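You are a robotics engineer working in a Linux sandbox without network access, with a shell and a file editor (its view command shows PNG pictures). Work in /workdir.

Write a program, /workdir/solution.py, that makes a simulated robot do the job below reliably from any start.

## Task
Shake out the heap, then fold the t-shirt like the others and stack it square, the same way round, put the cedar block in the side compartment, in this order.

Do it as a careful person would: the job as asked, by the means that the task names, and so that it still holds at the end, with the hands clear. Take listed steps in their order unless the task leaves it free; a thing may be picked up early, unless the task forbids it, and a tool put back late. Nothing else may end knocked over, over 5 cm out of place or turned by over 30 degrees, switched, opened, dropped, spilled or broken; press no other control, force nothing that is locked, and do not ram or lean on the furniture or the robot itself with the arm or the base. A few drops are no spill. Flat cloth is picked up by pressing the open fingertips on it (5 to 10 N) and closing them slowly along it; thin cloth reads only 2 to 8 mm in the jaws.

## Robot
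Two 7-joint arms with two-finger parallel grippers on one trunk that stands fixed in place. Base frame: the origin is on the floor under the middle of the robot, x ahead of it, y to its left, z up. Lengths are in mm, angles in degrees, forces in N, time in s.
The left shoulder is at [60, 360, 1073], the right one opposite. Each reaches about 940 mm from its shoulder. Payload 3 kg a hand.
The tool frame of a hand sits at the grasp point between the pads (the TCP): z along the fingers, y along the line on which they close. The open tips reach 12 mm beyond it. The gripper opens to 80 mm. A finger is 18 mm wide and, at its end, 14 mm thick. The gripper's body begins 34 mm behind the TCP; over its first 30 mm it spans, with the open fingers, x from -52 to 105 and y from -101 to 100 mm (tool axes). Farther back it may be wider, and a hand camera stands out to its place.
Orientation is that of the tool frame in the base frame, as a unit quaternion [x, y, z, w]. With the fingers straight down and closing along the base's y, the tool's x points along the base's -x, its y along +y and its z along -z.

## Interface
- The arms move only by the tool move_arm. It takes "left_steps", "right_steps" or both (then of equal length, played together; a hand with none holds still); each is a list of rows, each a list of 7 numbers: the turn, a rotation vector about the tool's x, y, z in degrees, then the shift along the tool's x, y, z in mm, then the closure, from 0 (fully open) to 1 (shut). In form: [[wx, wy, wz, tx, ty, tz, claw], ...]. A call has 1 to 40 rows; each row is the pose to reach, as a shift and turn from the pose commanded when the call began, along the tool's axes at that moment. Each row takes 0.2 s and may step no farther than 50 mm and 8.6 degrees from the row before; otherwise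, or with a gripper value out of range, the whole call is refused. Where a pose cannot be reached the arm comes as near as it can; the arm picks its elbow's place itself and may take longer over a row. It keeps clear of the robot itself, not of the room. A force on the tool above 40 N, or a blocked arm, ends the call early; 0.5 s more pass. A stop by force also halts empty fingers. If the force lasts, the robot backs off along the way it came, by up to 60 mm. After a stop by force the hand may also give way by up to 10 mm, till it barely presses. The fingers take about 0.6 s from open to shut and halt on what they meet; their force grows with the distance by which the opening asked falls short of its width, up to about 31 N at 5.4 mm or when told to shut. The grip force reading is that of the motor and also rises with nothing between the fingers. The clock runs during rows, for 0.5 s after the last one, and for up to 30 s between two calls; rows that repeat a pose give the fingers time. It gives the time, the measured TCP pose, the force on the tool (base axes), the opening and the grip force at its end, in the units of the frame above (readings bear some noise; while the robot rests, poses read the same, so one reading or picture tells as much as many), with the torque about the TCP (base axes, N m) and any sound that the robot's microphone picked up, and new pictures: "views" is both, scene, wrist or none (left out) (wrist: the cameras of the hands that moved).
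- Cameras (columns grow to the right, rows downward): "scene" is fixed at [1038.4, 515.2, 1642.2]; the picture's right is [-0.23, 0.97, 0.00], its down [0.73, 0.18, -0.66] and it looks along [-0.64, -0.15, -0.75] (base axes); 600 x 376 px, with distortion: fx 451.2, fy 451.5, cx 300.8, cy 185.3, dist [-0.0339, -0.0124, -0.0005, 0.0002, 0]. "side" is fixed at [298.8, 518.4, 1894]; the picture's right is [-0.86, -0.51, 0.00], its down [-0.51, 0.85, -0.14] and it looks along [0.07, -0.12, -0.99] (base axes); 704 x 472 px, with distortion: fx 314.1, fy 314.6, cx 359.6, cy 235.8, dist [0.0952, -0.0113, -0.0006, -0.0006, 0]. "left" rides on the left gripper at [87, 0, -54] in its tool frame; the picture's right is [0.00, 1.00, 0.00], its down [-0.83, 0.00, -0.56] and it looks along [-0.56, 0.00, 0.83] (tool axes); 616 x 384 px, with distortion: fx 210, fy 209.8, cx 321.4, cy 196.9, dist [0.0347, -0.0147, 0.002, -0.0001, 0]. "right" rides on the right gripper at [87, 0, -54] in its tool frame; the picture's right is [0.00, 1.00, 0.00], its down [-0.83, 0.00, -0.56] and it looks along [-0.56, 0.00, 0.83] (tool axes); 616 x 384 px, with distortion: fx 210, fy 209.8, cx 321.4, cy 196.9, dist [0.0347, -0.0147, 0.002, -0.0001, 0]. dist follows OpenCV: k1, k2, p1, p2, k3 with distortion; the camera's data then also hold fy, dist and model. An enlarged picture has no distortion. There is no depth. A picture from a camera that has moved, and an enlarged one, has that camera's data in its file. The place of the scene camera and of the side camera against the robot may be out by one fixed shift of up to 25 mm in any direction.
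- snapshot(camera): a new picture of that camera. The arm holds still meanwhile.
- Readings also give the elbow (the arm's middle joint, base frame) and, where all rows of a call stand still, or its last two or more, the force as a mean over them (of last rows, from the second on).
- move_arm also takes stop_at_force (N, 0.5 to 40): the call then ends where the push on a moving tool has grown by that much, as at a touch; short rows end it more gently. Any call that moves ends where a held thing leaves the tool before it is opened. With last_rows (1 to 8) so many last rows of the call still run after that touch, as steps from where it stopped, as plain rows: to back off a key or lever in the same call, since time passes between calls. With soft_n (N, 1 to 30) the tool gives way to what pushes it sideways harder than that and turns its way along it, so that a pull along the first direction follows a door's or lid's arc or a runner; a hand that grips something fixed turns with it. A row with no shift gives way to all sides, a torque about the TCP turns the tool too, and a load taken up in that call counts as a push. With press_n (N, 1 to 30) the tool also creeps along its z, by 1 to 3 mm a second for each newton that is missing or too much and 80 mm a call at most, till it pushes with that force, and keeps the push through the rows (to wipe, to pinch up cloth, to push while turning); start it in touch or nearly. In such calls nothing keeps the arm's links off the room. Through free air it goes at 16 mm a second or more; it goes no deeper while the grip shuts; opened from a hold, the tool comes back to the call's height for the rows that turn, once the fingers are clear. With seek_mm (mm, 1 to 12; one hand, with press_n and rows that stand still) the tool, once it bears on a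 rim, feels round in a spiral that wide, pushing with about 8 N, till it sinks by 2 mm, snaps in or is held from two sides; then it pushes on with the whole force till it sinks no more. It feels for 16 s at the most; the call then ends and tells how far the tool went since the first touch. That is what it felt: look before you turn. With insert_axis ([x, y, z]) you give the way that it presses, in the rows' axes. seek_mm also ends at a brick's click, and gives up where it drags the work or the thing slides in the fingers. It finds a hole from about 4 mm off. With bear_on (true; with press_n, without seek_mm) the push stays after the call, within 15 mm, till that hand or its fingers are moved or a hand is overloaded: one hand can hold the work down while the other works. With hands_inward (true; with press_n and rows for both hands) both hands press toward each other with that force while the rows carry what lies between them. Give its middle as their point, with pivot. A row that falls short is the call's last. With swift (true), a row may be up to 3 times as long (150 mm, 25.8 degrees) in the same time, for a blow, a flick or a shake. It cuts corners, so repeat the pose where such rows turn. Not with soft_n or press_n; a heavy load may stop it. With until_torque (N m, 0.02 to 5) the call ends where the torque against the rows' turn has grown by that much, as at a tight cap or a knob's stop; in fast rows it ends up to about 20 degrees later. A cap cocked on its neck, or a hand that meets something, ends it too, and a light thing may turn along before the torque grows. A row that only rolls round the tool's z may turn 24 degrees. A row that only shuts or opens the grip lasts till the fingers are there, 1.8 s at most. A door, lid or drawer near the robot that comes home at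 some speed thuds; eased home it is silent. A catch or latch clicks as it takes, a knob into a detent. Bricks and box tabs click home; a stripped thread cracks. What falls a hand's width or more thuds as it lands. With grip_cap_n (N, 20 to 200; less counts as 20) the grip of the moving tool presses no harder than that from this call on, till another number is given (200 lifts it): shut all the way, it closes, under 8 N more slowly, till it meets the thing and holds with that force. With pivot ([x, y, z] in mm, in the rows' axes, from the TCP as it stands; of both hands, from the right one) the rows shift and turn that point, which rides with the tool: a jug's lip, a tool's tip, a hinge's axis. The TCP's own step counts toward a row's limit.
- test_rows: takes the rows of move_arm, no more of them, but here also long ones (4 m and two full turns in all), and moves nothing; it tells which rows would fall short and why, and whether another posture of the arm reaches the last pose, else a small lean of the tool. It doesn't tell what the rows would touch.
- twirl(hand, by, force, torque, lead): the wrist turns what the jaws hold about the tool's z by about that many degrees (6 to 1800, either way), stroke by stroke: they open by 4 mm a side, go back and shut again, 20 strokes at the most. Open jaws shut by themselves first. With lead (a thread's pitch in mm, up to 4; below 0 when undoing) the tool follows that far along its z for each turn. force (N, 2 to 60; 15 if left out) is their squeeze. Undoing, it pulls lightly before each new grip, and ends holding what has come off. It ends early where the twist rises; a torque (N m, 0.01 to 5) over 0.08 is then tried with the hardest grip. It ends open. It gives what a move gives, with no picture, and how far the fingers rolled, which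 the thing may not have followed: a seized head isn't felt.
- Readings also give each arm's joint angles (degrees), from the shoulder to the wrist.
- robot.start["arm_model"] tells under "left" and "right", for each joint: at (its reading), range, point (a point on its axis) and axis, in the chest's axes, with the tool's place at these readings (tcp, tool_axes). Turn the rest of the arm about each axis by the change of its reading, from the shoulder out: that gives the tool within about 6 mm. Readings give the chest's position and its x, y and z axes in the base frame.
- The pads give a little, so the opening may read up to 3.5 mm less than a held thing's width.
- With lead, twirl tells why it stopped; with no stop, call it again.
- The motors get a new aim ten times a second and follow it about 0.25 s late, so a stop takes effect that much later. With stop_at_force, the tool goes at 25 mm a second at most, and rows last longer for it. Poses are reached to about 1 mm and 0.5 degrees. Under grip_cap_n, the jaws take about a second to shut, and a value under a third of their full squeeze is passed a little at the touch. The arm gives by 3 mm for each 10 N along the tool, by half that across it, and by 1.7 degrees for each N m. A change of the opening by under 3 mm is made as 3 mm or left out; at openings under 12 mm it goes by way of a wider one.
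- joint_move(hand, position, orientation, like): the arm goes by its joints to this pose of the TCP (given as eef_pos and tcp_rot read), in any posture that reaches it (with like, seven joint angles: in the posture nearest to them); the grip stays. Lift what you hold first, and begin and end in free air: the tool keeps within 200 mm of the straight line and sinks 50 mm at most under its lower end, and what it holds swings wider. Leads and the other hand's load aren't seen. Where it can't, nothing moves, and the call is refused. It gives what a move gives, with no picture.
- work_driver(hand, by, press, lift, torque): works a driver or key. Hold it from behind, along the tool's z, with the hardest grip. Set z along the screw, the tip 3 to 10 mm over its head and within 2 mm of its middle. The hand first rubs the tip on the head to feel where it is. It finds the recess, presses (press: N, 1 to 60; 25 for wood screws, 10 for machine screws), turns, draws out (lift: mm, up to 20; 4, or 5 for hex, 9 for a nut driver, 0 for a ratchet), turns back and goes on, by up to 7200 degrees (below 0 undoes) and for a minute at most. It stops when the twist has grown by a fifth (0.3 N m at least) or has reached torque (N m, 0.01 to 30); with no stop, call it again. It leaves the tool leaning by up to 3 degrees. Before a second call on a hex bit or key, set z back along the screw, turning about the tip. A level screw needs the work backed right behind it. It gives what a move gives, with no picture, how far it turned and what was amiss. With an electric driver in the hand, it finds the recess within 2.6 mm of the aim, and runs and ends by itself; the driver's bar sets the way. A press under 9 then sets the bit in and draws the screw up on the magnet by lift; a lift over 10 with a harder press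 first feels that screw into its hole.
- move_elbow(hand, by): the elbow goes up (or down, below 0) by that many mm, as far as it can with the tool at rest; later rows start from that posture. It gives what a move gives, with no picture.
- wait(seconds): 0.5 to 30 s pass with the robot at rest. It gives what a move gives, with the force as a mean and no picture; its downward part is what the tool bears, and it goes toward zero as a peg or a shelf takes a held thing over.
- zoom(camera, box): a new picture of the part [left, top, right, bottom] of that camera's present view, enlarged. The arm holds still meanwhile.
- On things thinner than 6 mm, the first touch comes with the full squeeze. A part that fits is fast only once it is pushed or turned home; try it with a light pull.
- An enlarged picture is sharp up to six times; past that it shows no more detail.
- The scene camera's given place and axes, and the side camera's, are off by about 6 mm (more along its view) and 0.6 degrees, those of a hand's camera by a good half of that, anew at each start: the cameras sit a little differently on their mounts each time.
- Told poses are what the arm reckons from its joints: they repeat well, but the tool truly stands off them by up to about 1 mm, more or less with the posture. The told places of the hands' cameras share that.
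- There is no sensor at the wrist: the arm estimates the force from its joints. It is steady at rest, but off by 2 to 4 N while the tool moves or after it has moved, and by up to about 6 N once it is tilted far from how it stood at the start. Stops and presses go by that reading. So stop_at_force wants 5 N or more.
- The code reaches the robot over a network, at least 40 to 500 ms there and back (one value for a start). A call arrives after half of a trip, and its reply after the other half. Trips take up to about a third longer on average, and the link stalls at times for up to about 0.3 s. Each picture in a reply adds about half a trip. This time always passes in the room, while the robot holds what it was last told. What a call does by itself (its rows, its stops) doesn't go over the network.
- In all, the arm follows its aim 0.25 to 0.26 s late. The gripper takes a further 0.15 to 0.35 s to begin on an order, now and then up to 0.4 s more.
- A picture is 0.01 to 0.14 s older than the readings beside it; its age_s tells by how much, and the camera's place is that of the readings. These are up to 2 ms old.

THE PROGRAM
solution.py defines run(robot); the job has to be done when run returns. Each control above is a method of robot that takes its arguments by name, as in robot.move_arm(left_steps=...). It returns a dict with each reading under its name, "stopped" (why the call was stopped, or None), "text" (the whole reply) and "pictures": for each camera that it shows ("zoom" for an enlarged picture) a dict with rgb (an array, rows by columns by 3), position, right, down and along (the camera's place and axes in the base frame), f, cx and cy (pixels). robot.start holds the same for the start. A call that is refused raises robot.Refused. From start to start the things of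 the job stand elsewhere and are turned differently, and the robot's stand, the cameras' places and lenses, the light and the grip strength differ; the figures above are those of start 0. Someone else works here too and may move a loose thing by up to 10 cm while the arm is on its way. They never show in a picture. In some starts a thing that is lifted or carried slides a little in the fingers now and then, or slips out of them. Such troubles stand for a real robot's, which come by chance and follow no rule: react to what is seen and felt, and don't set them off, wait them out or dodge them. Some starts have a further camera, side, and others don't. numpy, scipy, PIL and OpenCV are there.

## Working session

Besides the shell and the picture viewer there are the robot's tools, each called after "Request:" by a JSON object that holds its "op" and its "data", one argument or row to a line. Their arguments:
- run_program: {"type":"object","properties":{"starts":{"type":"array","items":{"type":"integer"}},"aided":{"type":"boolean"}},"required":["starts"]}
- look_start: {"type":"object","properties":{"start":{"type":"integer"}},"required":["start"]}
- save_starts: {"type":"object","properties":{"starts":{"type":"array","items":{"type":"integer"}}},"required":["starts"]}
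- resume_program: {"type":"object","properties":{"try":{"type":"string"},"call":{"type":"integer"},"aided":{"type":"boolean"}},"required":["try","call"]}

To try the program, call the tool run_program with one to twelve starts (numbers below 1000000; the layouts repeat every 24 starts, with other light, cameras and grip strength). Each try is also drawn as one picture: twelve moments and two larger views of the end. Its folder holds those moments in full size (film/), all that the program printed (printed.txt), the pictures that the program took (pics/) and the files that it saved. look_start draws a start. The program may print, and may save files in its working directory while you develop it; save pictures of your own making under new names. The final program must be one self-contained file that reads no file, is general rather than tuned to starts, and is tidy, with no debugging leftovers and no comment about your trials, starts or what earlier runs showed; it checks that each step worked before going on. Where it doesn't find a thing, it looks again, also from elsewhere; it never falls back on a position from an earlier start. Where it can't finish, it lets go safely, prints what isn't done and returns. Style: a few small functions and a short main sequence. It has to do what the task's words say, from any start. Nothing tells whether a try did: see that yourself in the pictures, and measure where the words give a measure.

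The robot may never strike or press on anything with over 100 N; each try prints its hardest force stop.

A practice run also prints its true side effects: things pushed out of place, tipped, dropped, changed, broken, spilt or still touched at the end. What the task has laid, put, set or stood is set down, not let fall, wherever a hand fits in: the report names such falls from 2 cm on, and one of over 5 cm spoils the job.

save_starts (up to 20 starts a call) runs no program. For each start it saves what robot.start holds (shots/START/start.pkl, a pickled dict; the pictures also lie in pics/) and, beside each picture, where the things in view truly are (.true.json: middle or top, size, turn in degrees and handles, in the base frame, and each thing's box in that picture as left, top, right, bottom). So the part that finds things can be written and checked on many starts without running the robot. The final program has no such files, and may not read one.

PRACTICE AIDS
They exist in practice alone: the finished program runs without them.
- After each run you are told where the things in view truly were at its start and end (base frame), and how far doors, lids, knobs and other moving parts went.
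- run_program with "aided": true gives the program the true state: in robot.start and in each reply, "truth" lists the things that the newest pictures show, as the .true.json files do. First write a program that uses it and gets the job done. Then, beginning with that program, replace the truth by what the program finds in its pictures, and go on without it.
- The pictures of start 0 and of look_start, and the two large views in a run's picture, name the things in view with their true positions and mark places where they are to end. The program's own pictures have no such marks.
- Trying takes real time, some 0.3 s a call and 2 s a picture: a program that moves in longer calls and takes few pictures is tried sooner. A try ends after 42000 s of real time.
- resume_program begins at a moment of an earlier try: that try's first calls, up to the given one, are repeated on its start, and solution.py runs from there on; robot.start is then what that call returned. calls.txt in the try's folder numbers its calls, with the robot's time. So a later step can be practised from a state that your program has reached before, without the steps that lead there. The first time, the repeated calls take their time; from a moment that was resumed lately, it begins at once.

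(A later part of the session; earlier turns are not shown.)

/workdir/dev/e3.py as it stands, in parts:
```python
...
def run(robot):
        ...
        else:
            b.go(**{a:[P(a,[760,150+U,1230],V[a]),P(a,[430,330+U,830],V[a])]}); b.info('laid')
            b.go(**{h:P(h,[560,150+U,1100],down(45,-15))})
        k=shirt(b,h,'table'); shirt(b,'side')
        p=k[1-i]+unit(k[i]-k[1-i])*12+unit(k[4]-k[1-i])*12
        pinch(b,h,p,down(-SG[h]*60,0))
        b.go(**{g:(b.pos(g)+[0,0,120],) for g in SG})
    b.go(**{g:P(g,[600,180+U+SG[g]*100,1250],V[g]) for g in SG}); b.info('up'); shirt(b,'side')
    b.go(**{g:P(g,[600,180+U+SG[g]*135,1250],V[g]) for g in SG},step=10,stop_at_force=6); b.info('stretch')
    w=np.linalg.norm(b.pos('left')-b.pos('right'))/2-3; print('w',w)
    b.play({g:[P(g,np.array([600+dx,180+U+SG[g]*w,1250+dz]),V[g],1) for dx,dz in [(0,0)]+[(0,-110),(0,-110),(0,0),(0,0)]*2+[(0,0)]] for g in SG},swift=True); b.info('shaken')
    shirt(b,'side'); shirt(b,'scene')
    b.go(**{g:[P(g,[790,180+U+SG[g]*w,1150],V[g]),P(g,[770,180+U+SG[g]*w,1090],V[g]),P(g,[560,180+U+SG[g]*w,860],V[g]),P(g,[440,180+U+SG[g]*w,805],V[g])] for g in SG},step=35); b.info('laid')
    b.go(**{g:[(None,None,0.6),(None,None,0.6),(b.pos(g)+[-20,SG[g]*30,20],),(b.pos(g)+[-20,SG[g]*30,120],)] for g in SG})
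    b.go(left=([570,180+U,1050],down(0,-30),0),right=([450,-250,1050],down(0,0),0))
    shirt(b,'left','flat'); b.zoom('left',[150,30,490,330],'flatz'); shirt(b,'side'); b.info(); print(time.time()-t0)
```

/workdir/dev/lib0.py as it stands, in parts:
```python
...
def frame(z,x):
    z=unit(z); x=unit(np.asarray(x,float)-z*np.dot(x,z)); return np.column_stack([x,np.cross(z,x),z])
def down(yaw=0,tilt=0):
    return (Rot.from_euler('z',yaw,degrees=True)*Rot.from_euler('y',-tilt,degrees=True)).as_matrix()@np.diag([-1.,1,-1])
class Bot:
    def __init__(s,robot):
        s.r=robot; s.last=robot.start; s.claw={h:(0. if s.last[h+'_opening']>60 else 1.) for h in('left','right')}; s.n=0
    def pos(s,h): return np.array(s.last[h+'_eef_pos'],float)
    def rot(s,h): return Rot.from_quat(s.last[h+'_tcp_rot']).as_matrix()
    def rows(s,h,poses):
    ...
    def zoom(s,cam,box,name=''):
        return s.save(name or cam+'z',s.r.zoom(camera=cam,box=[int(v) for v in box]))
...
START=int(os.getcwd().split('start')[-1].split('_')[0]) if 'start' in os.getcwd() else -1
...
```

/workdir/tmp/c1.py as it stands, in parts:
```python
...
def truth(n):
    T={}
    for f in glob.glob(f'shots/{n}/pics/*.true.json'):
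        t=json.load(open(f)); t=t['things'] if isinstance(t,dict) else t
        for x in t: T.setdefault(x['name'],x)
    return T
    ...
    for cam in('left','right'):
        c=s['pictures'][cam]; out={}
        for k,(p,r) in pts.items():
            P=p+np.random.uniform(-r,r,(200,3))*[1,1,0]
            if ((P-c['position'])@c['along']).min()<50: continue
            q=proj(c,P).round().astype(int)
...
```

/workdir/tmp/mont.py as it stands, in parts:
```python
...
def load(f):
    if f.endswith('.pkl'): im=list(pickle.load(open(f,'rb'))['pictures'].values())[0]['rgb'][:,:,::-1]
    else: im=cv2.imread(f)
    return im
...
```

```bash
cd /workdir; cat > dev/core.py <<'E'
"""Shake out a t-shirt, fold it, stack it on the pile and put the cedar block away.

Lengths are in mm and angles in degrees, in the base frame. A hand's pose is the vector
[x, y, z, yaw, lean_x, lean_y, claw]: yaw is the heading in which its camera looks, and the
lean is the level direction in which its fingers point, times their angle from straight down.
"""
import itertools

import cv2
import numpy as np
from scipy import ndimage
from scipy.spatial.transform import Rotation

TABLE = 780.0
HANDS = ("left", "right")
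SIDE = {"left": 1, "right": -1}
OTHER = {"left": "right", "right": "left"}
SHOULDER = {h: np.array([60.0, 360.0 * SIDE[h], 1073.0]) for h in HANDS}
MAX_SPAN = 700.0
HAND_CORNERS = np.array([[x, y, z] for x, w, z in ((-32, 101, -34), (32, 101, -34), (105, 50, -34), (-52, 50, -60))
                         for y in (-w, w)], float)
OPEN, PINCH, SHUT = 0.0, 0.5, 1.0


class Failure(Exception):
    """A step did not work."""


# ---------------------------------------------------------------- geometry

def norm(v):
    return np.linalg.norm(v, axis=-1)


def unit(v):
    return np.asarray(v, float) / max(norm(v), 1e-9)


def way(angle):
    return np.array([np.cos(np.radians(angle)), np.sin(np.radians(angle))])


def heading(v):
    return np.degrees(np.arctan2(v[1], v[0]))


def left_of(v):
    return np.array([-v[1], v[0]])


def wrap(angle, period=360):
    return (angle + period / 2) % period - period / 2


def above(xy, height):
    return np.array([xy[0], xy[1], TABLE + height])


def pose(point, yaw, lean=(0, 0), claw=OPEN):
    return np.array([*point, yaw, *lean, claw], float)


def shifted(q, by=(0, 0, 0), claw=None):
    return pose(q[:3] + by, q[3], q[4:6], q[6] if claw is None else claw)


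def rotation(q):
    lean = cv2.Rodrigues(np.radians([q[5], -q[4], 0.0]))[0]
    (c, s) = way(q[3])
    return lean @ np.array([[-c, -s, 0], [-s, c, 0], [0, 0, -1]])


def radius(hand, point):
    return norm(np.asarray(point)[..., :2] - SHOULDER[hand][:2])


def azimuth(hand, point):
    return heading(point[:2] - SHOULDER[hand][:2])


def span(hand, q):
    """Distance from the shoulder to the wrist's middle."""
    fingers = rotation(q)[:, 2]
    flange = q[:3] - 207 * fingers - SHOULDER[hand]
    along = flange @ fingers
    return np.hypot(along, norm(flange - along * fingers) - 88)


def roll(hand, q):
    """About what the last joint reads; it turns from -209 to 119."""
    return SIDE[hand] * (q[3] - azimuth(hand, q))


def clearance(q):
    """Height of the gripper body's lowest corner over the TCP."""
    return (HAND_CORNERS @ rotation(q)[2]).min()


def reaching(hand, point, yaw, claw=SHUT, least=0):
    """The pose at a point that leans outward no more than it must, drawn in if it is too far off."""
    point = np.array(point, float)
    out = way(azimuth(hand, point))
    for pull in range(0, 400, 10):
        for angle in range(least, 125, 3):
            q = pose(point - [*(out * pull), 0], yaw, out * angle, claw)
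            q[2] = max(q[2], TABLE + 8 - clearance(q))
            if span(hand, q) < MAX_SPAN:
                return q
    raise Failure("a place is out of reach")


def gripping(hand, point, across, yaw_now, camera_to=None, lean_to=None):
    """(cost, pose) for fingers that come down level at a point and close along a direction, or near it."""
    best = (np.inf, None)
    centre = azimuth(hand, point)
    for yaw in heading(across) + 90 + np.arange(-540, 360, 10):
        twist = abs(wrap(yaw - heading(across) - 90, 180))
        turn = SIDE[hand] * (yaw - centre)
        if not -190 < turn < 100 or (camera_to is not None and way(yaw) @ camera_to > 0):
            continue
        for tilt in range(-36, 19, 3):
            q = pose(point, yaw, way(yaw) * tilt, PINCH)
            wish = 0 if lean_to is None else way(yaw) @ lean_to
            cost = 2 * twist + abs(tilt - wish) + 0.1 * abs(yaw - yaw_now) + 0.5 * max(abs(turn + 45) - 110, 0)
            if cost < best[0] and span(hand, q) < MAX_SPAN:
                best = (cost, q)
    return best


def viewing(hand, target, height, yaw=None):
    """The pose whose camera looks at a point from as nearly overhead as the arm reaches."""
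    out = way(azimuth(hand, target))
    yaw = azimuth(hand, target) if yaw is None else yaw
    for back in range(0, 700, 15):
        q = pose((0, 0, 0), yaw, out * np.degrees(np.arctan2(back, height)) - 16 * way(yaw))
        q[:3] = target + [*(-out * back), height] - rotation(q) @ [87, 0, -54]
        if span(hand, q) < MAX_SPAN - 15:
            return q
    raise Failure("a place is too far off to look at")


# ---------------------------------------------------------------- motion

class Arms:
    """The robot, moved through lists of poses."""

    def __init__(self, robot):
        self.robot = robot
        self.claw = {h: OPEN if robot.start[h + "_opening"] > 60 else SHUT for h in HANDS}
        self.reply = robot.start

    def __getitem__(self, hand):
        """The hand's measured pose."""
        point = np.array(self.reply[hand + "_eef_pos"], float)
        axes = Rotation.from_quat(self.reply[hand + "_tcp_rot"]).as_matrix()
        lean = unit(axes[:2, 2]) * np.degrees(np.arctan2(norm(axes[:2, 2]), -axes[2, 2]))
        upright = rotation(pose(point, 0, lean)).T @ axes
        guess = azimuth(hand, point) + SIDE[hand] * self.reply[hand + "_joint angles"][6]
        return pose(point, guess + wrap(-heading(upright[:, 0]) - guess), lean, self.claw[hand])

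    def opening(self, hand):
        return self.reply[hand + "_opening"]

    def play(self, paths, **options):
        """Run equally long lists of poses, one pose a row. Returns why they were stopped, if so."""
        for first in range(0, len(next(iter(paths.values()))), 40):
            steps = {}
            for hand, path in paths.items():
                now, part = self[hand], path[first:first + 40]
                axes = rotation(now)
                steps[hand + "_steps"] = [
                    [*Rotation.from_matrix(axes.T @ rotation(q)).as_rotvec(degrees=True).tolist(),
                     *((q[:3] - now[:3]) @ axes).tolist(), float(q[6])] for q in part]
                self.claw[hand] = part[-1][6]
            self.reply = self.robot.move_arm(**steps, **options)
            if self.reply["stopped"]:
                return self.reply["stopped"]
        return None

    def move(self, goals, step=45.0, slack=12, **options):
        """Take each hand through its list of poses, all in step; over 48 mm a row is a swift move."""
        steps = np.broadcast_to(step, len(next(iter(goals.values()))))
        paths = {hand: [self[hand]] for hand in goals}
        for k, size in enumerate(steps):
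            legs = {hand: (paths[hand][-1], goals[hand][k]) for hand in goals}
            rows = max(max(norm((b - a)[:3]) / size, (abs((b - a)[3]) + norm((b - a)[4:6])) * 5.7 / size)
                       for a, b in legs.values())
            for hand, (a, b) in legs.items():
                paths[hand] += [shifted(q, claw=b[6]) for q in np.linspace(a, b, max(int(np.ceil(rows)), 1) + 1)[1:]]
        if max(steps) > 48:
            options["swift"] = True
        stopped = self.play({hand: path[1:] for hand, path in paths.items()}, **options)
        if "stop_at_force" in options:
            return stopped
        if stopped or any(norm(self[h][:3] - goals[h][-1][:3]) > slack for h in goals):
            raise Failure(f"a move fell short ({stopped or 'out of reach'})")
        return None


# ---------------------------------------------------------------- seeing

def project(picture, points):
    """Pixel places of points in a picture; far outside it for those behind the camera."""
    ray = np.asarray(points, float) - picture["position"]
    depth = np.maximum(ray @ picture["along"], 1e-3)
    x, y = ray @ picture["right"] / depth, ray @ picture["down"] / depth
    k1, k2, p1, p2 = picture.get("dist", (0, 0, 0, 0))[:4]
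    r = np.minimum(x * x + y * y, 3.2)
    gain = 1 + k1 * r + k2 * r * r
    x, y = x * gain + 2 * p1 * x * y + p2 * (r + 2 * x * x), y * gain + p1 * (r + 2 * y * y) + 2 * p2 * x * y
    return np.stack([picture["cx"] + picture["f"] * x, picture["cy"] + picture.get("fy", picture["f"]) * y], -1)


class Plan:
    """A picture seen square from above, on a level plane: columns run along `angle`, rows to its left."""

    def __init__(self, picture, centre, size, cell=2.0, angle=0.0):
        self.centre, self.cell, self.angle = np.asarray(centre, float), cell, angle
        self.axes = np.array([way(angle), way(angle + 90)])
        self.middle = (np.round(np.asarray(size) / cell / 2) * [1, 1]).astype(int)
        self.xy = self.place(np.stack(np.meshgrid(*(np.arange(2 * m + 1) for m in self.middle)), -1))
        points = np.dstack([self.xy, np.full(self.xy.shape[:2], self.centre[2])])
        pixels = project(picture, points).astype(np.float32)
        self.rgb = cv2.remap(picture["rgb"], pixels, None, cv2.INTER_LINEAR).astype(np.float32)
        self.seen = ((pixels > 1) & (pixels < np.array(picture["rgb"].shape[1::-1]) - 2)).all(-1)

    def place(self, cells):
        return self.centre[:2] + (np.asarray(cells) - self.middle) * self.cell @ self.axes

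    def cells(self, xy):
        return (np.asarray(xy) - self.centre[:2]) @ self.axes.T / self.cell + self.middle


def yellowness(rgb):
    """About 0.5 on the shirt, 0.1 on wood and -0.55 on the pile, in any light."""
    log = np.log(cv2.GaussianBlur(np.float32(rgb), (0, 0), 0.8) + 6)
    return 2 * log[..., 1] - log[..., 0] - log[..., 2]


def is_yellow(rgb):
    return (yellowness(rgb) > 0.28) & (rgb[..., 0] >= rgb[..., 1]) & (rgb[..., 0] > 35)


def largest(mask):
    """The largest patch of a mask, without specks and holes."""
    labels, count = ndimage.label(ndimage.binary_opening(mask, iterations=1))
    if count == 0:
        return np.zeros_like(mask)
    return ndimage.binary_fill_holes(labels == 1 + np.argmax(np.bincount(labels.ravel())[1:]))


def photo(arms, hand, points=None):
    """A picture from a hand's camera, enlarged round the given points."""
    if points is None:
        return arms.robot.snapshot(camera=hand)["pictures"][hand]
    q = arms[hand]
    axes = rotation(q)
    camera = dict(arms.robot.start["pictures"].get(hand) or photo(arms, hand), position=q[:3] + axes @ [87, 0, -54],
                  right=axes[:, 1], down=axes @ [-0.83, 0, -0.56], along=axes @ [-0.56, 0, 0.83])
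    pixels = project(camera, points)
    size = np.array(camera["rgb"].shape[1::-1])
    half = size * np.clip((np.ptp(pixels, axis=0) / size).max(), 0.17, 1) / 2
    middle = np.clip((pixels.min(0) + pixels.max(0)) / 2, half, size - half)
    box = np.round([*(middle - half), *(middle + half)]).astype(int).tolist()
    return arms.robot.zoom(camera=hand, box=box)["pictures"]["zoom"]


def ring(centre, size):
    return np.array([centre + [*(way(a) * size), 0] for a in range(0, 360, 30)])
E
cat > dev/dbg.py <<'E'


# ---------------------------------------------------------------- development aids
import os, pickle, time, traceback
np.set_printoptions(precision=1, suppress=True, linewidth=200)
LOG = open('log.txt', 'a')
def print(*a):
    LOG.write(' '.join(str(x) for x in a) + '\n'); LOG.flush()
try: START = int(os.getcwd().split('start')[-1].split('_')[0])
except ValueError: START = -1
class Spy:
    def __init__(s, robot):
        s.r = robot; s.start = robot.start; s.Refused = robot.Refused; s.n = 0; s.truth = {}; s.t0 = time.time()
    def __getattr__(s, name):
        def call(**k):
            s.n += 1
            r = getattr(s.r, name)(**k)
            for t in r.get('truth') or []: s.truth[t['name']] = t
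            if r.get('pictures'):
                pickle.dump({k2: v for k2, v in r.items()}, open(f'{s.n:03d}_{k.get("camera", "m")}{"z" if name == "zoom" else ""}.pkl', 'wb'))
                t = next((t for t in r.get('truth') or [] if t['name'] == 'yellow t-shirt'), None)
                print(f'  #{s.n} {name} {k.get("camera")}', *([t['own_corners'], t['neck'], t['lies_open'], t['top_z']] if t else []))
            if 'left_eef_pos' in r:
                rows = len(k.get('left_steps') or k.get('right_steps') or [])
                print(f'  #{s.n} t={r["time"]} ({time.time() - s.t0:.0f}) {rows}r', *[f'{h[0].upper()}{np.round(r[h + "_eef_pos"]).astype(int)} F{np.round(r[h + "_ft_force"]).astype(int)} o{r[h + "_opening"]} j{np.round(r[h + "_joint angles"]).astype(int)[2:]}' for h in HANDS if h + '_steps' in k or rows == 0], r['stopped'] or '', r['text'] if 'short' in r['text'] or 'thud' in r['text'] else '')
            return r
        return call
def true_shirt(arms, cam='side'):
    arms.robot.snapshot(camera=cam); t = arms.robot.truth['yellow t-shirt']
    return np.array(t['own_corners'] + [t['neck']])
E
python - <<'E'
import pickle,sys
sys.path.insert(0,'/workdir/dev')
from core import *
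np.set_printoptions(precision=1,suppress=True,linewidth=200)
r=pickle.load(open('/workdir/runs/007_start49/011_flatz.pkl','rb')); p=r['pictures']['zoom']; print({k:(v if k!='rgb' else v.shape) for k,v in p.items()}); print(r['text'][:600])
r=pickle.load(open('/workdir/runs/007_start49/010_leftflat.pkl','rb')); p=r['pictures']['left']; print({k:(v if k!='rgb' else v.shape) for k,v in p.items()})
for h in (12,25,50,100,180,300,400,500,600,700):
    out=[]
    for spin in (0,90,180):
        best=0
        for r in range(500,960,5):
            p=SHOULDER['left']*[1,1,0]+[r,0,TABLE+h]
            q=reaching('left',p,-spin)
            if norm(q[:2]-p[:2])<1: best=(r,round(norm(q[4:6])),round(q[2]-TABLE))
        out.append(best)
    print(h,out)
for r in range(700,900,15):
    print(r,[gripping('left',SHOULDER['left']*[1,1,0]+[r,0,TABLE+12],way(a),0) for a in (90,45,0)])
E
```

```text
{'position': array([ 520.5,  177.7, 1139.7]), 'right': array([0., 1., 0.]), 'down': array([ 1. , -0. ,  0.1]), 'along': array([ 0.1,  0. , -1. ]), 'f': 272.8, 'cx': 309.7, 'cy': 214.5, 'age_s': 0.039, 'rgb': (385, 616, 3)}
1.30 times; it has an f, cx and cy of its own
{'position': array([ 520.5,  177.4, 1139.6]), 'right': array([0., 1., 0.]), 'down': array([ 1. , -0. ,  0.1]), 'along': array([ 0.1,  0. , -1. ]), 'f': 210.0, 'cx': 321.4, 'cy': 196.9, 'fy': 209.8, 'dist': array([ 0., -0.,  0., -0.,  0.]), 'model': 'radial', 'age_s': 0.042, 'rgb': (384, 616, 3)}
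12 [(905, 96, 116), (905, 96, 112), (895, 96, 66)]
25 [(905, 96, 116), (905, 96, 112), (895, 96, 66)]
50 [(905, 96, 116), (905, 96, 112), (895, 96, 66)]
100 [(905, 96, 116), (905, 96, 112), (900, 45, 100)]
180 [(915, 54, 180), (915, 54, 180), (915, 54, 180)]
300 [(920, 57, 300), (920, 57, 300), (920, 57, 300)]
400 [(915, 66, 400), (915, 66, 400), (915, 66, 400)]
500 [(900, 75, 500), (900, 75, 500), (900, 75, 500)]
600 [(870, 81, 600), (870, 81, 600), (870, 81, 600)]
700 [(830, 90, 700), (830, 90, 700), (830, 90, 700)]
700 [(np.float64(0.0), array([760. , 360. , 792. ,   0. ,   0. ,   0. ,   0.5])), (np.float64(4.5), array([760. , 360. , 792. , -45. ,   0. ,  -0. ,   0.5])), (np.float64(9.0), array([760. , 360. , 792. , -90. ,   0. ,  -0. ,   0.5]))]
715 [(np.float64(0.0), array([775. , 360. , 792. ,   0. ,   0. ,   0. ,   0.5])), (np.float64(4.5), array([775. , 360. , 792. , -45. ,   0. ,  -0. ,   0.5])), (np.float64(9.0), array([775. , 360. , 792. , -90. ,   0. ,  -0. ,   0.5]))]
730 [(np.float64(0.0), array([790. , 360. , 792. ,   0. ,   0. ,   0. ,   0.5])), (np.float64(4.5), array([790. , 360. , 792. , -45. ,   0. ,  -0. ,   0.5])), (np.float64(9.0), array([790. , 360. , 792. , -90. ,   0. ,  -0. ,   0.5]))]
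745 [(np.float64(0.0), array([805. , 360. , 792. ,   0. ,   0. ,   0. ,   0.5])), (np.float64(4.5), array([805. , 360. , 792. , -45. ,   0. ,  -0. ,   0.5])), (np.float64(9.0), array([805. , 360. , 792. , -90. ,   0. ,  -0. ,   0.5]))]
760 [(np.float64(0.0), array([820. , 360. , 792. ,   0. ,   0. ,   0. ,   0.5])), (np.float64(4.5), array([820. , 360. , 792. , -45. ,   0. ,  -0. ,   0.5])), (np.float64(9.0), array([820. , 360. , 792. , -90. ,   0. ,  -0. ,   0.5]))]
775 [(np.float64(0.0), array([835. , 360. , 792. ,   0. ,   0. ,   0. ,   0.5])), (np.float64(4.5), array([835. , 360. , 792. , -45. ,   0. ,  -0. ,   0.5])), (np.float64(9.0), array([835. , 360. , 792. , -90. ,   0. ,  -0. ,   0.5]))]
790 [(np.float64(3.0), array([850. , 360. , 792. ,   0. ,   3. ,   0. ,   0.5])), (np.float64(7.5), array([850. , 360. , 792. , -45. ,   2.1,  -2.1,   0.5])), (np.float64(43.0), array([850. , 360. , 792. , -80. ,   2.6, -14.8,   0.5]))]
805 [(np.float64(9.0), array([865. , 360. , 792. ,   0. ,   9. ,   0. ,   0.5])), (np.float64(16.5), array([865. , 360. , 792. , -45. ,   8.5,  -8.5,   0.5])), (np.float64(75.0), array([ 865. ,  360. ,  792. , -110. ,    8.2,   22.6,    0.5]))]
820 [(np.float64(12.0), array([880. , 360. , 792. ,   0. ,  12. ,   0. ,   0.5])), (np.float64(22.5), array([880. , 360. , 792. , -45. ,  12.7, -12.7,   0.5])), (np.float64(99.0), array([ 880. ,  360. ,  792. , -120. ,   13.5,   23.4,    0.5]))]
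835 [(np.float64(18.0), array([895. , 360. , 792. ,   0. ,  18. ,   0. ,   0.5])), (np.float64(79.5), array([895. , 360. , 792. , -15. ,  17.4,  -4.7,   0.5])), (np.float64(123.0), array([ 895. ,  360. ,  792. , -130. ,   19.3,   23. ,    0.5]))]
850 [(np.float64(54.5), array([ 910. ,  360. ,  792. , -180. ,   24. ,    0. ,    0.5])), (np.float64(137.5), array([ 910. ,  360. ,  792. , -185. ,   23.9,   -2.1,    0.5])), (np.float64(147.0), array([ 910. ,  360. ,  792. , -140. ,   25.3,   21.2,    0.5]))]
865 [(np.float64(63.5), array([ 925. ,  360. ,  792. , -180. ,   33. ,    0. ,    0.5])), (np.float64(146.5), array([ 925. ,  360. ,  792. , -185. ,   32.9,   -2.9,    0.5])), (np.float64(194.5), array([ 925. ,  360. ,  792. , -160. ,   33.8,   12.3,    0.5]))]
880 [(inf, None), (inf, None), (inf, None)]
895 [(inf, None), (inf, None), (inf, None)]
```

```bash
cd /workdir; python - <<'E'
s=open('dev/core.py').read()
s=s.replace("for angle in range(least, 125, 3):","for angle in range(least, int(45 + (point[2] - TABLE) / 6), 3):")
open('dev/core.py','w').write(s)
E
cat > dev/e4.py <<'E'


BODY = np.array([(-150, 0), (150, 0), (150, 380), (57, 405), (30, 391), (-30, 391), (-57, 405), (-150, 380)], float)
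SLEEVE = np.array([(150, 275), (190, 250), (230, 325), (150, 380)], float)
def kernel(angle, cell):
    n = int(330 / cell)
    axes = np.array([way(angle - 90), way(angle)])
    def draw(poly):
        return cv2.fillPoly(np.zeros((2 * n + 1, 2 * n + 1), np.uint8), [np.int32((((poly - (0, 200)) @ axes) / cell + n) * 8)], 1, shift=3) > 0
    body = draw(BODY); sleeves = draw(SLEEVE) | draw(SLEEVE * (-1, 1))
    k = np.where(body, 1, np.where(sleeves, 0.3, -1.0 * (ndimage.distance_transform_edt(~body) * cell < 45)))
    return np.float32(k / np.abs(k).sum())
def fit(plan, mask, angles):
    cell = plan.cell * 2
    image = np.pad(np.where(mask, 1, -1.0 * plan.seen)[::2, ::2], int(330 / cell)).astype(np.float32)
    best = (-9,)
    for a in angles:
        _, score, _, at = cv2.minMaxLoc(cv2.matchTemplate(image, kernel(a - plan.angle, cell), cv2.TM_CCORR))
        if score > best[0]: best = (score, plan.place(np.array(at) * 2), a)
    return best
def look(arms, hand, xy, size, z=6, extra={}):
    t = above(xy, z)
    g = {hand: [viewing(hand, t, max(330, size * 1.5))]}
    g.update({h: [q] for h, q in extra.items()})
    arms.move(g, step=100)
    pic = photo(arms, hand, ring(t, size)); plan = Plan(pic, t, (size * 2.4,) * 2)
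    return plan, largest(is_yellow(plan.rgb))
def pinch(arms, spots, n=6):
    arms.move({h: [shifted(q, (0, 0, 80)), shifted(q)] for h, q in spots.items()}, step=(100, 30))
    arms.play({h: [shifted(arms[h], claw=c) for c in (PINCH, PINCH, PINCH, .6, .7, .8, .9, 1, 1)] for h in spots}, press_n=n)
def carry(arms, stops, gap, **kw):
    now = heading(arms['left'][:2] - arms['right'][:2])
    return arms.move({h: [reaching(h, above(np.array(m) + SIDE[h] * way(a) * gap / 2, z), arms[h][3] + wrap(a - now)) for m, z, a in stops] for h in HANDS}, **kw)
def release(arms, hands, back=(0, 0)):
    arms.move({h: [shifted(arms[h], claw=.7), shifted(arms[h], (*back, 6), .7), shifted(arms[h], (*back, 90), .7)] for h in hands})
def ends(plan, mask, p, d):
    s = np.arange(-300, 300, 2.); c = np.round(plan.cells(p + s[:, None] * d)).astype(int).clip(0, mask.shape[0] - 1)
    s = s[mask[c[:, 1], c[:, 0]]]; return s.min(), s.max()
def box(plan, mask):
    (c, (w, l), a) = cv2.minAreaRect(np.float32(plan.xy[mask]))
    if w > l: w, l, a = l, w, a - 90
    return np.array(c), w, l, a + 90
PARK = pose((430, -330, 1080), 0)
def run(robot):
    arms = Arms(Spy(robot)); R = arms.robot
    try: main(arms, R)
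    except Exception: print(traceback.format_exc())
def main(arms, R):
    carry(arms, [((835, 180), 425, 90), ((835, 180), 425, 90), ((835, 180), 425, 90), ((430, 180), 25, 90)], 268, step=(45, 45, 45, 40))
    release(arms, HANDS, (-15, 0))
    plan, mask = look(arms, 'left', (630, 180), 290, extra={'right': PARK})
    score, c, a = fit(plan, mask, range(-30, 31, 2)); print('fit', score, c, a)
    photo(arms, 'left', ring(above(c + way(a) * 170, 6), 80))
    d = way(a); p = c - left_of(d) * 92; s0, s1 = ends(plan, mask, p, d); print(s0, s1)
    pts = {'right': p + d * (s0 + 18), 'left': p + d * (s1 - 18)}
    pinch(arms, {h: gripping(h, above(pts[h], 17), left_of(d), arms[h][3])[1] for h in HANDS})
    gap = norm(pts['left'] - pts['right']); m = (pts['left'] + pts['right']) / 2
    carry(arms, [(m + (0, 60), 150, a), ((610, 100), 370, 0)], gap)
    m = np.array([610, 90.]); n = np.array([0, 1.])
    carry(arms, [(m, z, 0) for z in (440, 440, 350, 350, 440, 440, 350, 350)], gap + 5, step=100)
    R.snapshot(camera='scene')
    carry(arms, [(m + n * 14, 345, 0), (m + n * 184, 189, 0), (m, 18, 0)], gap + 3, step=30)
    R.snapshot(camera='scene')
    release(arms, HANDS, (0, -10))
    plan, mask = look(arms, 'left', (610, 180), 240, 10, extra={'right': PARK})
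    c, w, l, a = box(plan, mask); a = wrap(a, 180); d = way(a); print('strip', c, w, l, a)
    pts = {}
    for h in HANDS:
        s0, _ = ends(plan, mask, c, d); p = c + d * (s0 + 30); e = ends(plan, mask, p, left_of(d) * SIDE[h])[1]
        p = p + left_of(d) * SIDE[h] * (e - 16); pts[h] = p + d * (ends(plan, mask, p, d)[0] + 12)
    pinch(arms, {h: gripping(h, above(pts[h], 19), d, arms[h][3], camera_to=left_of(d) * SIDE[h])[1] for h in HANDS})
    gap = norm(pts['left'] - pts['right']); m = (pts['left'] + pts['right']) / 2; print('gap', gap)
    carry(arms, [(m + d * 120, 200, a + 90), ((560, 180), 430, 90), ((460, 180), 430, 90)], gap)
    R.snapshot(camera='scene')
    carry(arms, [((455, 180), l + 15, 90), ((700, 180), l - 222, 90), ((700 - (l - 225), 180), 28, 90)], gap, step=30)
    release(arms, HANDS, (-10, 0))
    plan, mask = look(arms, 'left', (590, 180), 170, 15, extra={'right': PARK})
    c, w, l, a = box(plan, mask); print('packet', c, w, l, a)
    d = way(wrap(a, 180)) if abs(wrap(a, 180)) < 45 else way(wrap(a + 90, 180))
    p = c + d * (ends(plan, mask, c, d)[1] - 14)
    pinch(arms, {'left': gripping('left', above(p, 21), d, -90)[1]})
    t = R.truth['side compartment']; e = way(t['yaw'] + 90); pile = np.array(t['top'][:2]) + left_of(e) * 140
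    yaw = arms['left'][3]; y2 = yaw + wrap(heading(e) - heading(d))
    arms.move({'left': [reaching('left', above(p - d * 110, 170), yaw), reaching('left', above(p - d * 200, 300), yaw)]}, step=35)
    R.snapshot(camera='scene')
    arms.move({'left': [reaching('left', above(pile + e * 125, 300), y2)] * 3}, step=35)
    R.snapshot(camera='scene')
    arms.move({'left': [reaching('left', above(pile - e * 110, 46 + 22), y2)]}, step=25)
    R.snapshot(camera='scene')
    release(arms, ['left'], -e * 15)
    look(arms, 'left', pile, 190, 60); R.snapshot(camera='scene'); R.snapshot(camera='side')
E
cat dev/core.py dev/dbg.py dev/e4.py > solution.py
cat > tmp/fake.py <<'E'
import numpy as np,pickle,sys,os
from scipy.spatial.transform import Rotation as Rot
class Fake:
    class Refused(Exception): pass
    def __init__(s,start,pics):
        s.start=start; s.st=dict(start); s.pics=pics; s.t=0
    def move_arm(s,**k):
        for h in('left','right'):
            rows=k.get(h+'_steps')
            if not rows: continue
            assert len(rows)<=40
            m=3 if k.get('swift') else 1
            P=np.vstack([np.zeros(7),rows]); Q=Rot.from_rotvec(P[:,:3],degrees=True)
            assert np.linalg.norm(np.diff(P[:,3:6],axis=0),axis=1).max()<=50*m,'step'
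            assert np.degrees((Q[:-1].inv()*Q[1:]).magnitude()).max()<=8.6*m,'turn'
            R=Rot.from_quat(s.st[h+'_tcp_rot']); p=np.array(s.st[h+'_eef_pos'])+R.apply(P[-1,3:6])
            sg=1 if h=='left' else -1
            # follow the roll of the last joint
            az=lambda p:np.degrees(np.arctan2(p[1]-360*sg,p[0]-60))
            dq=(Q[:-1].inv()*Q[1:]).as_rotvec(degrees=True)[:,2].sum()
            j=list(s.st[h+'_joint angles']); j[6]+=sg*(-dq-(az(p)-az(s.st[h+'_eef_pos']))); s.st[h+'_joint angles']=j
            s.st[h+'_eef_pos']=p.tolist(); s.st[h+'_tcp_rot']=(R*Q[-1]).as_quat().tolist(); n=len(rows)
            s.st[h+'_opening']=max(80*(1-P[-1,6]),3)
        s.t+=n*.2+.7; s.st['time']=round(s.t,1); s.st['text']=''; s.st['pictures']={}
        return dict(s.st)
    def snapshot(s,camera): return dict(pictures={camera:s.pics['pictures']['left']},truth=s.pics['truth'])
    def zoom(s,camera,box): return dict(pictures={'zoom':s.pics['pictures']['left']},truth=s.pics['truth'])
E
mkdir -p tmp/w; cd tmp/w; rm -f *; python - <<'E'
import sys; sys.path[:0]=['/workdir','/workdir/tmp']
from fake import *
import solution
st=pickle.load(open('/workdir/shots/1/start.pkl','rb'))
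st['left_eef_pos']=[600,312,1250]; st['right_eef_pos']=[600,48,1250]; st['left_opening']=st['right_opening']=3
st['left_tcp_rot']=Rot.from_matrix(solution.rotation(solution.pose((0,0,0),-90))).as_quat(); st['right_tcp_rot']=Rot.from_matrix(solution.rotation(solution.pose((0,0,0),90))).as_quat()
st['left_joint angles'][6]=-85; st['right_joint angles'][6]=-53
solution.run(Fake(st,pickle.load(open('/workdir/runs/007_start49/010_leftflat.pkl','rb'))))
E
cut -c1-170 log.txt
```

```text
  #1 t=5.5 (0) 24r L[430 314 805] F[0 0 0] o3 j[  5 126   0  56 -83] R[430  46 805] F[0 0 0] o3 j[  1 138   0  58 -42]  
  #2 t=7.0 (0) 4r L[415 314 895] F[0 0 0] o24.000000000000004 j[  5 126   0  56 -83] R[415  46 895] F[0 0 0] o24.000000000000004 j[  1 138   0  58 -41]  
  #3 t=8.9 (0) 6r L[ 672  167 1150] F[0 0 0] o80.0 j[  5 126   0  56   0] R[ 430 -330 1080] F[0 0 0] o80.0 j[  1 138   0  58   5]  
  #4 zoom left [[446.0, 318.0, 782.0], [422.0, 42.0, 794.0], [752.0, -1.0, 791.0], [725.0, 281.0, 804.0]] [738.0, 171.0, 787.0] 0.72 821.0
fit 0.7786418199539185 [582. 160.] 4
  #5 zoom left [[446.0, 318.0, 782.0], [422.0, 42.0, 794.0], [752.0, -1.0, 791.0], [725.0, 281.0, 804.0]] [738.0, 171.0, 787.0] 0.72 821.0
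-186.0 172.0
  #6 t=11.2 (0) 8r L[742  79 797] F[0 0 0] o40.0 j[  5 126   0  56  26] R[421  57 797] F[0 0 0] o40.0 j[  1 138   0  58  45]  
  #7 t=13.7 (0) 9r L[742  79 797] F[0 0 0] o3 j[  5 126   0  56  26] R[421  57 797] F[0 0 0] o3 j[  1 138   0  58  45]  
  #8 t=16.4 (0) 10r L[ 771  100 1150] F[0 0 0] o3 j[  5 126   0  56  20] R[ 449  100 1150] F[0 0 0] o3 j[  1 138   0  58  50]  
  #9 t=18.7 (0) 8r L[ 774   90 1130] F[0 0 0] o3 j[  5 126   0  56  21] R[ 446   90 1130] F[0 0 0] o3 j[  1 138   0  58  49]  
  #10 snapshot scene [[446.0, 318.0, 782.0], [422.0, 42.0, 794.0], [752.0, -1.0, 791.0], [725.0, 281.0, 804.0]] [738.0, 171.0, 787.0] 0.72 821.0
  #11 t=23.0 (0) 18r L[772  90 798] F[0 0 0] o3 j[  5 126   0  56  21] R[448  90 798] F[0 0 0] o3 j[  1 138   0  58  49]  
  #12 snapshot scene [[446.0, 318.0, 782.0], [422.0, 42.0, 794.0], [752.0, -1.0, 791.0], [725.0, 281.0, 804.0]] [738.0, 171.0, 787.0] 0.72 821.0
  #13 t=24.5 (0) 4r L[772  80 888] F[0 0 0] o24.000000000000004 j[  5 126   0  56  21] R[448  80 888] F[0 0 0] o24.000000000000004 j[  1 138   0  58  49]  
  #14 t=26.2 (0) 5r L[ 675  159 1074] F[0 0 0] o80.0 j[  5 126   0  56   0] R[ 430 -330 1080] F[0 0 0] o80.0 j[  1 138   0  58   5]  
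  #15 zoom left [[446.0, 318.0, 782.0], [422.0, 42.0, 794.0], [752.0, -1.0, 791.0], [725.0, 281.0, 804.0]] [738.0, 171.0, 787.0] 0.72 821.0
strip [576.2 162.6] 323.974853515625 360.3942565917969 2.6195485591888428
  #16 t=28.7 (0) 9r L[418 302 799] F[0 0 0] o40.0 j[  5 126   0  56 -78] R[433  18 799] F[0 0 0] o40.0 j[  1 138   0  58 -47]  
  #17 t=31.2 (0) 9r L[418 302 799] F[0 0 0] o3 j[  5 126   0  56 -78] R[433  18 799] F[0 0 0] o3 j[  1 138   0  58 -47]  
gap 284.007042166211
  #18 t=34.7 (0) 14r L[ 460  322 1210] F[0 0 0] o3 j[  5 126   0  56 -85] R[ 460   38 1210] F[0 0 0] o3 j[  1 138   0  58 -45]  
  #19 snapshot scene [[446.0, 318.0, 782.0], [422.0, 42.0, 794.0], [752.0, -1.0, 791.0], [725.0, 281.0, 804.0]] [738.0, 171.0, 787.0] 0.72 821.0
  #20 t=39.4 (0) 20r L[565 322 808] F[0 0 0] o3 j[  5 126   0  56 -86] R[565  38 808] F[0 0 0] o3 j[  1 138   0  58 -51]  
  #21 t=40.9 (0) 4r L[555 322 898] F[0 0 0] o24.000000000000004 j[  5 126   0  56 -86] R[555  38 898] F[0 0 0] o24.000000000000004 j[  1 138   0  58 -51]  
  #22 t=42.8 (0) 6r L[ 655  158 1049] F[0 0 0] o80.0 j[  5 126   0  56   0] R[ 430 -330 1080] F[0 0 0] o80.0 j[  1 138   0  58   5]  
  #23 zoom left [[446.0, 318.0, 782.0], [422.0, 42.0, 794.0], [752.0, -1.0, 791.0], [725.0, 281.0, 804.0]] [738.0, 171.0, 787.0] 0.72 821.0
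packet [574.6 162.8] 319.6254577636719 356.70513916015625 2.6718647480010986
  #24 t=45.1 (0) 8r L[736 170 801] F[0 0 0] o40.0 j[  5 126   0  56 -72]  
  #25 t=47.6 (0) 9r L[736 170 801] F[0 0 0] o3 j[  5 126   0  56 -72]  
  #26 t=50.5 (0) 11r L[ 537  161 1080] F[0 0 0] o3 j[  5 126   0  56 -65]  
  #27 snapshot scene [[446.0, 318.0, 782.0], [422.0, 42.0, 794.0], [752.0, -1.0, 791.0], [725.0, 281.0, 804.0]] [738.0, 171.0, 787.0] 0.72 821.0
  #28 t=54.6 (0) 17r L[ 742  622 1080] F[0 0 0] o3 j[  5 126   0  56 -99]  
  #29 snapshot scene [[446.0, 318.0, 782.0], [422.0, 42.0, 794.0], [752.0, -1.0, 791.0], [725.0, 281.0, 804.0]] [738.0, 171.0, 787.0] 0.72 821.0
  #30 t=58.1 (0) 14r L[512 573 848] F[0 0 0] o3 j[   5  126    0   56 -103]  
  #31 snapshot scene [[446.0, 318.0, 782.0], [422.0, 42.0, 794.0], [752.0, -1.0, 791.0], [725.0, 281.0, 804.0]] [738.0, 171.0, 787.0] 0.72 821.0
  #32 t=59.6 (0) 4r L[498 570 938] F[0 0 0] o24.000000000000004 j[   5  126    0   56 -104]  
  #33 t=61.7 (0) 7r L[ 673  618 1097] F[0 0 0] o80.0 j[  5 126   0  56   0]  
  #34 zoom left [[446.0, 318.0, 782.0], [422.0, 42.0, 794.0], [752.0, -1.0, 791.0], [725.0, 281.0, 804.0]] [738.0, 171.0, 787.0] 0.72 821.0
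  #35 snapshot scene [[446.0, 318.0, 782.0], [422.0, 42.0, 794.0], [752.0, -1.0, 791.0], [725.0, 281.0, 804.0]] [738.0, 171.0, 787.0] 0.72 821.0
  #36 snapshot side [[446.0, 318.0, 782.0], [422.0, 42.0, 794.0], [752.0, -1.0, 791.0], [725.0, 281.0, 804.0]] [738.0, 171.0, 787.0] 0.72 821.0
```

```bash
cd /workdir; sed -i 's/arms.robot.start\["pictures"\].get(hand)/arms.robot.start.get("pictures", {}).get(hand)/' dev/core.py; cat dev/core.py dev/dbg.py dev/e4.py > solution.py
```

```text
(no output)
```

Request:
{"op": "resume_program", "data": {
  "try": "007_start49",
  "call": 26,
  "aided": true
}}

```text
start 49: the program ran to its end; ended at 147 s after 41 calls; force stops 0; side effects: none; picture: runs/008_start49/film.png
truly, at the start (base frame, mm): yellow t-shirt middle [552.0, -377.0, 806.0], its own corners (two of the hem, then the upper outer ends) [[535.0, -369.0, 781.0], [565.0, -429.0, 781.0], [584.0, -467.0, 785.0], [492.0, -299.0, 781.0]], the middle of its top edge [544.0, -492.0, 781.0], 24% lying open; cedar block middle [478.0, -95.0, 791.0], turned -85.0 degrees; side compartment top [649.0, 459.0, 785.0], turned -78.0 degrees; checked napkin middle [585.0, -167.0, 803.0], its own corners [[675.0, -199.0, 807.0], [605.0, -238.0, 796.0], [573.0, -245.0, 794.0], [514.0, -127.0, 780.0]], 25% lying open; photo slide middle [700.0, -390.0, 781.0], turned -91.0 degrees; photo slide middle [700.0, -455.0, 781.0], turned -84.0 degrees; coin saucer middle [770.0, -260.0, 789.0], turned 90.0 degrees; photo slide middle [700.0, -520.0, 781.0], turned -90.0 degrees; battery middle [740.0, -40.0, 805.0], turned -48.0 degrees; viewer switch middle [800.0, -511.0, 816.0], turned to 0.0 degrees (shut 0.0, open 60.0); battery middle [740.0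, -85.0, 805.0], turned 161.0 degrees; slide viewer middle [843.0, -463.0, 827.0], turned -79.0 degrees
truly, at the end (base frame, mm): yellow t-shirt middle [614.0, 593.0, 846.0], its own corners (two of the hem, then the upper outer ends) [[610.0, 614.0, 852.0], [618.0, 497.0, 824.0], [681.0, 557.0, 827.0], [758.0, 676.0, 803.0]], the middle of its top edge [690.0, 614.0, 835.0], 29% lying open; cedar block middle [478.0, -95.0, 791.0], turned -85.0 degrees; side compartment top [648.0, 459.0, 785.0], turned -78.0 degrees; folded t-shirt middle [613.0, 597.0, 816.0], turned -77.0 degrees; folded t-shirt middle [618.0, 605.0, 795.0], turned -79.0 degrees; linen tray middle [625.0, 570.0, 791.0], turned -78.0 degrees; checked napkin middle [585.0, -167.0, 803.0], its own corners [[675.0, -199.0, 807.0], [605.0, -238.0, 796.0], [573.0, -245.0, 794.0], [514.0, -127.0, 780.0]], 25% lying open; photo slide middle [700.0, -390.0, 781.0], turned -91.0 degrees; repeat switch middle [946.0, 776.0, 842.0], slid to 0.0 (shut 0.0, open 30.0); photo slide middle [700.0, -455.0, 781.0], turned -84.0 degrees; adding machine plus key middle [985.0, 760.0, 847.0], slid to -0.0 (shut 0.0, open 4.0); adding machine three key middle [982.0, 784.0, 847.0], slid to -0.0 (shut 0.0, open 4.0); adding machine zero key middle [953.0, 829.0, 841.0], slid to -0.0 (shut 0.0, open 4.0); adding machine two key middle [979.0, 808.0, 847.0], slid to -0.0 (shut 0.0, open 4.0); adding machine minus key middle [1008.0, 763.0, 853.0], slid to -0.0 (shut 0.0, open 4.0); photo slide middle [700.0, -520.0, 781.0], turned -90.0 degrees
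truly, parts that move: viewer switch turns from 0 (shut) to 60 (open) degrees: 0 at the start, 0 to 0 on the way, 0 at the end; viewer contact arm turns from 0 (shut) to 100 (open) degrees: 100 at the start, 100 to 100 on the way, 100 at the end; number wheel turns from 0 (shut) to 270 (open) degrees: 0 at the start, 0 to 0 on the way, 0 at the end; coin counter switch slides from 0 (shut) to 25 (open) mm: 0 at the start, 0 to 0 on the way, 0 at the end; desk stapler lever turns from 0 (shut) to 36 (open) degrees: -0 at the start, -0 to -0 on the way, -0 at the end; embosser lever turns from 0 (shut) to 35 (open) degrees: -0 at the start, -0 to -0 on the way, -0 at the end; staple hatch turns from 0 (shut) to 100 (open) degrees: -0 at the start, -0 to -0 on the way, -0 at the end; adding machine handle turns from 0 (shut) to 55 (open) degrees: -0 at the start, -0 to -0 on the way, -0 at the end
```

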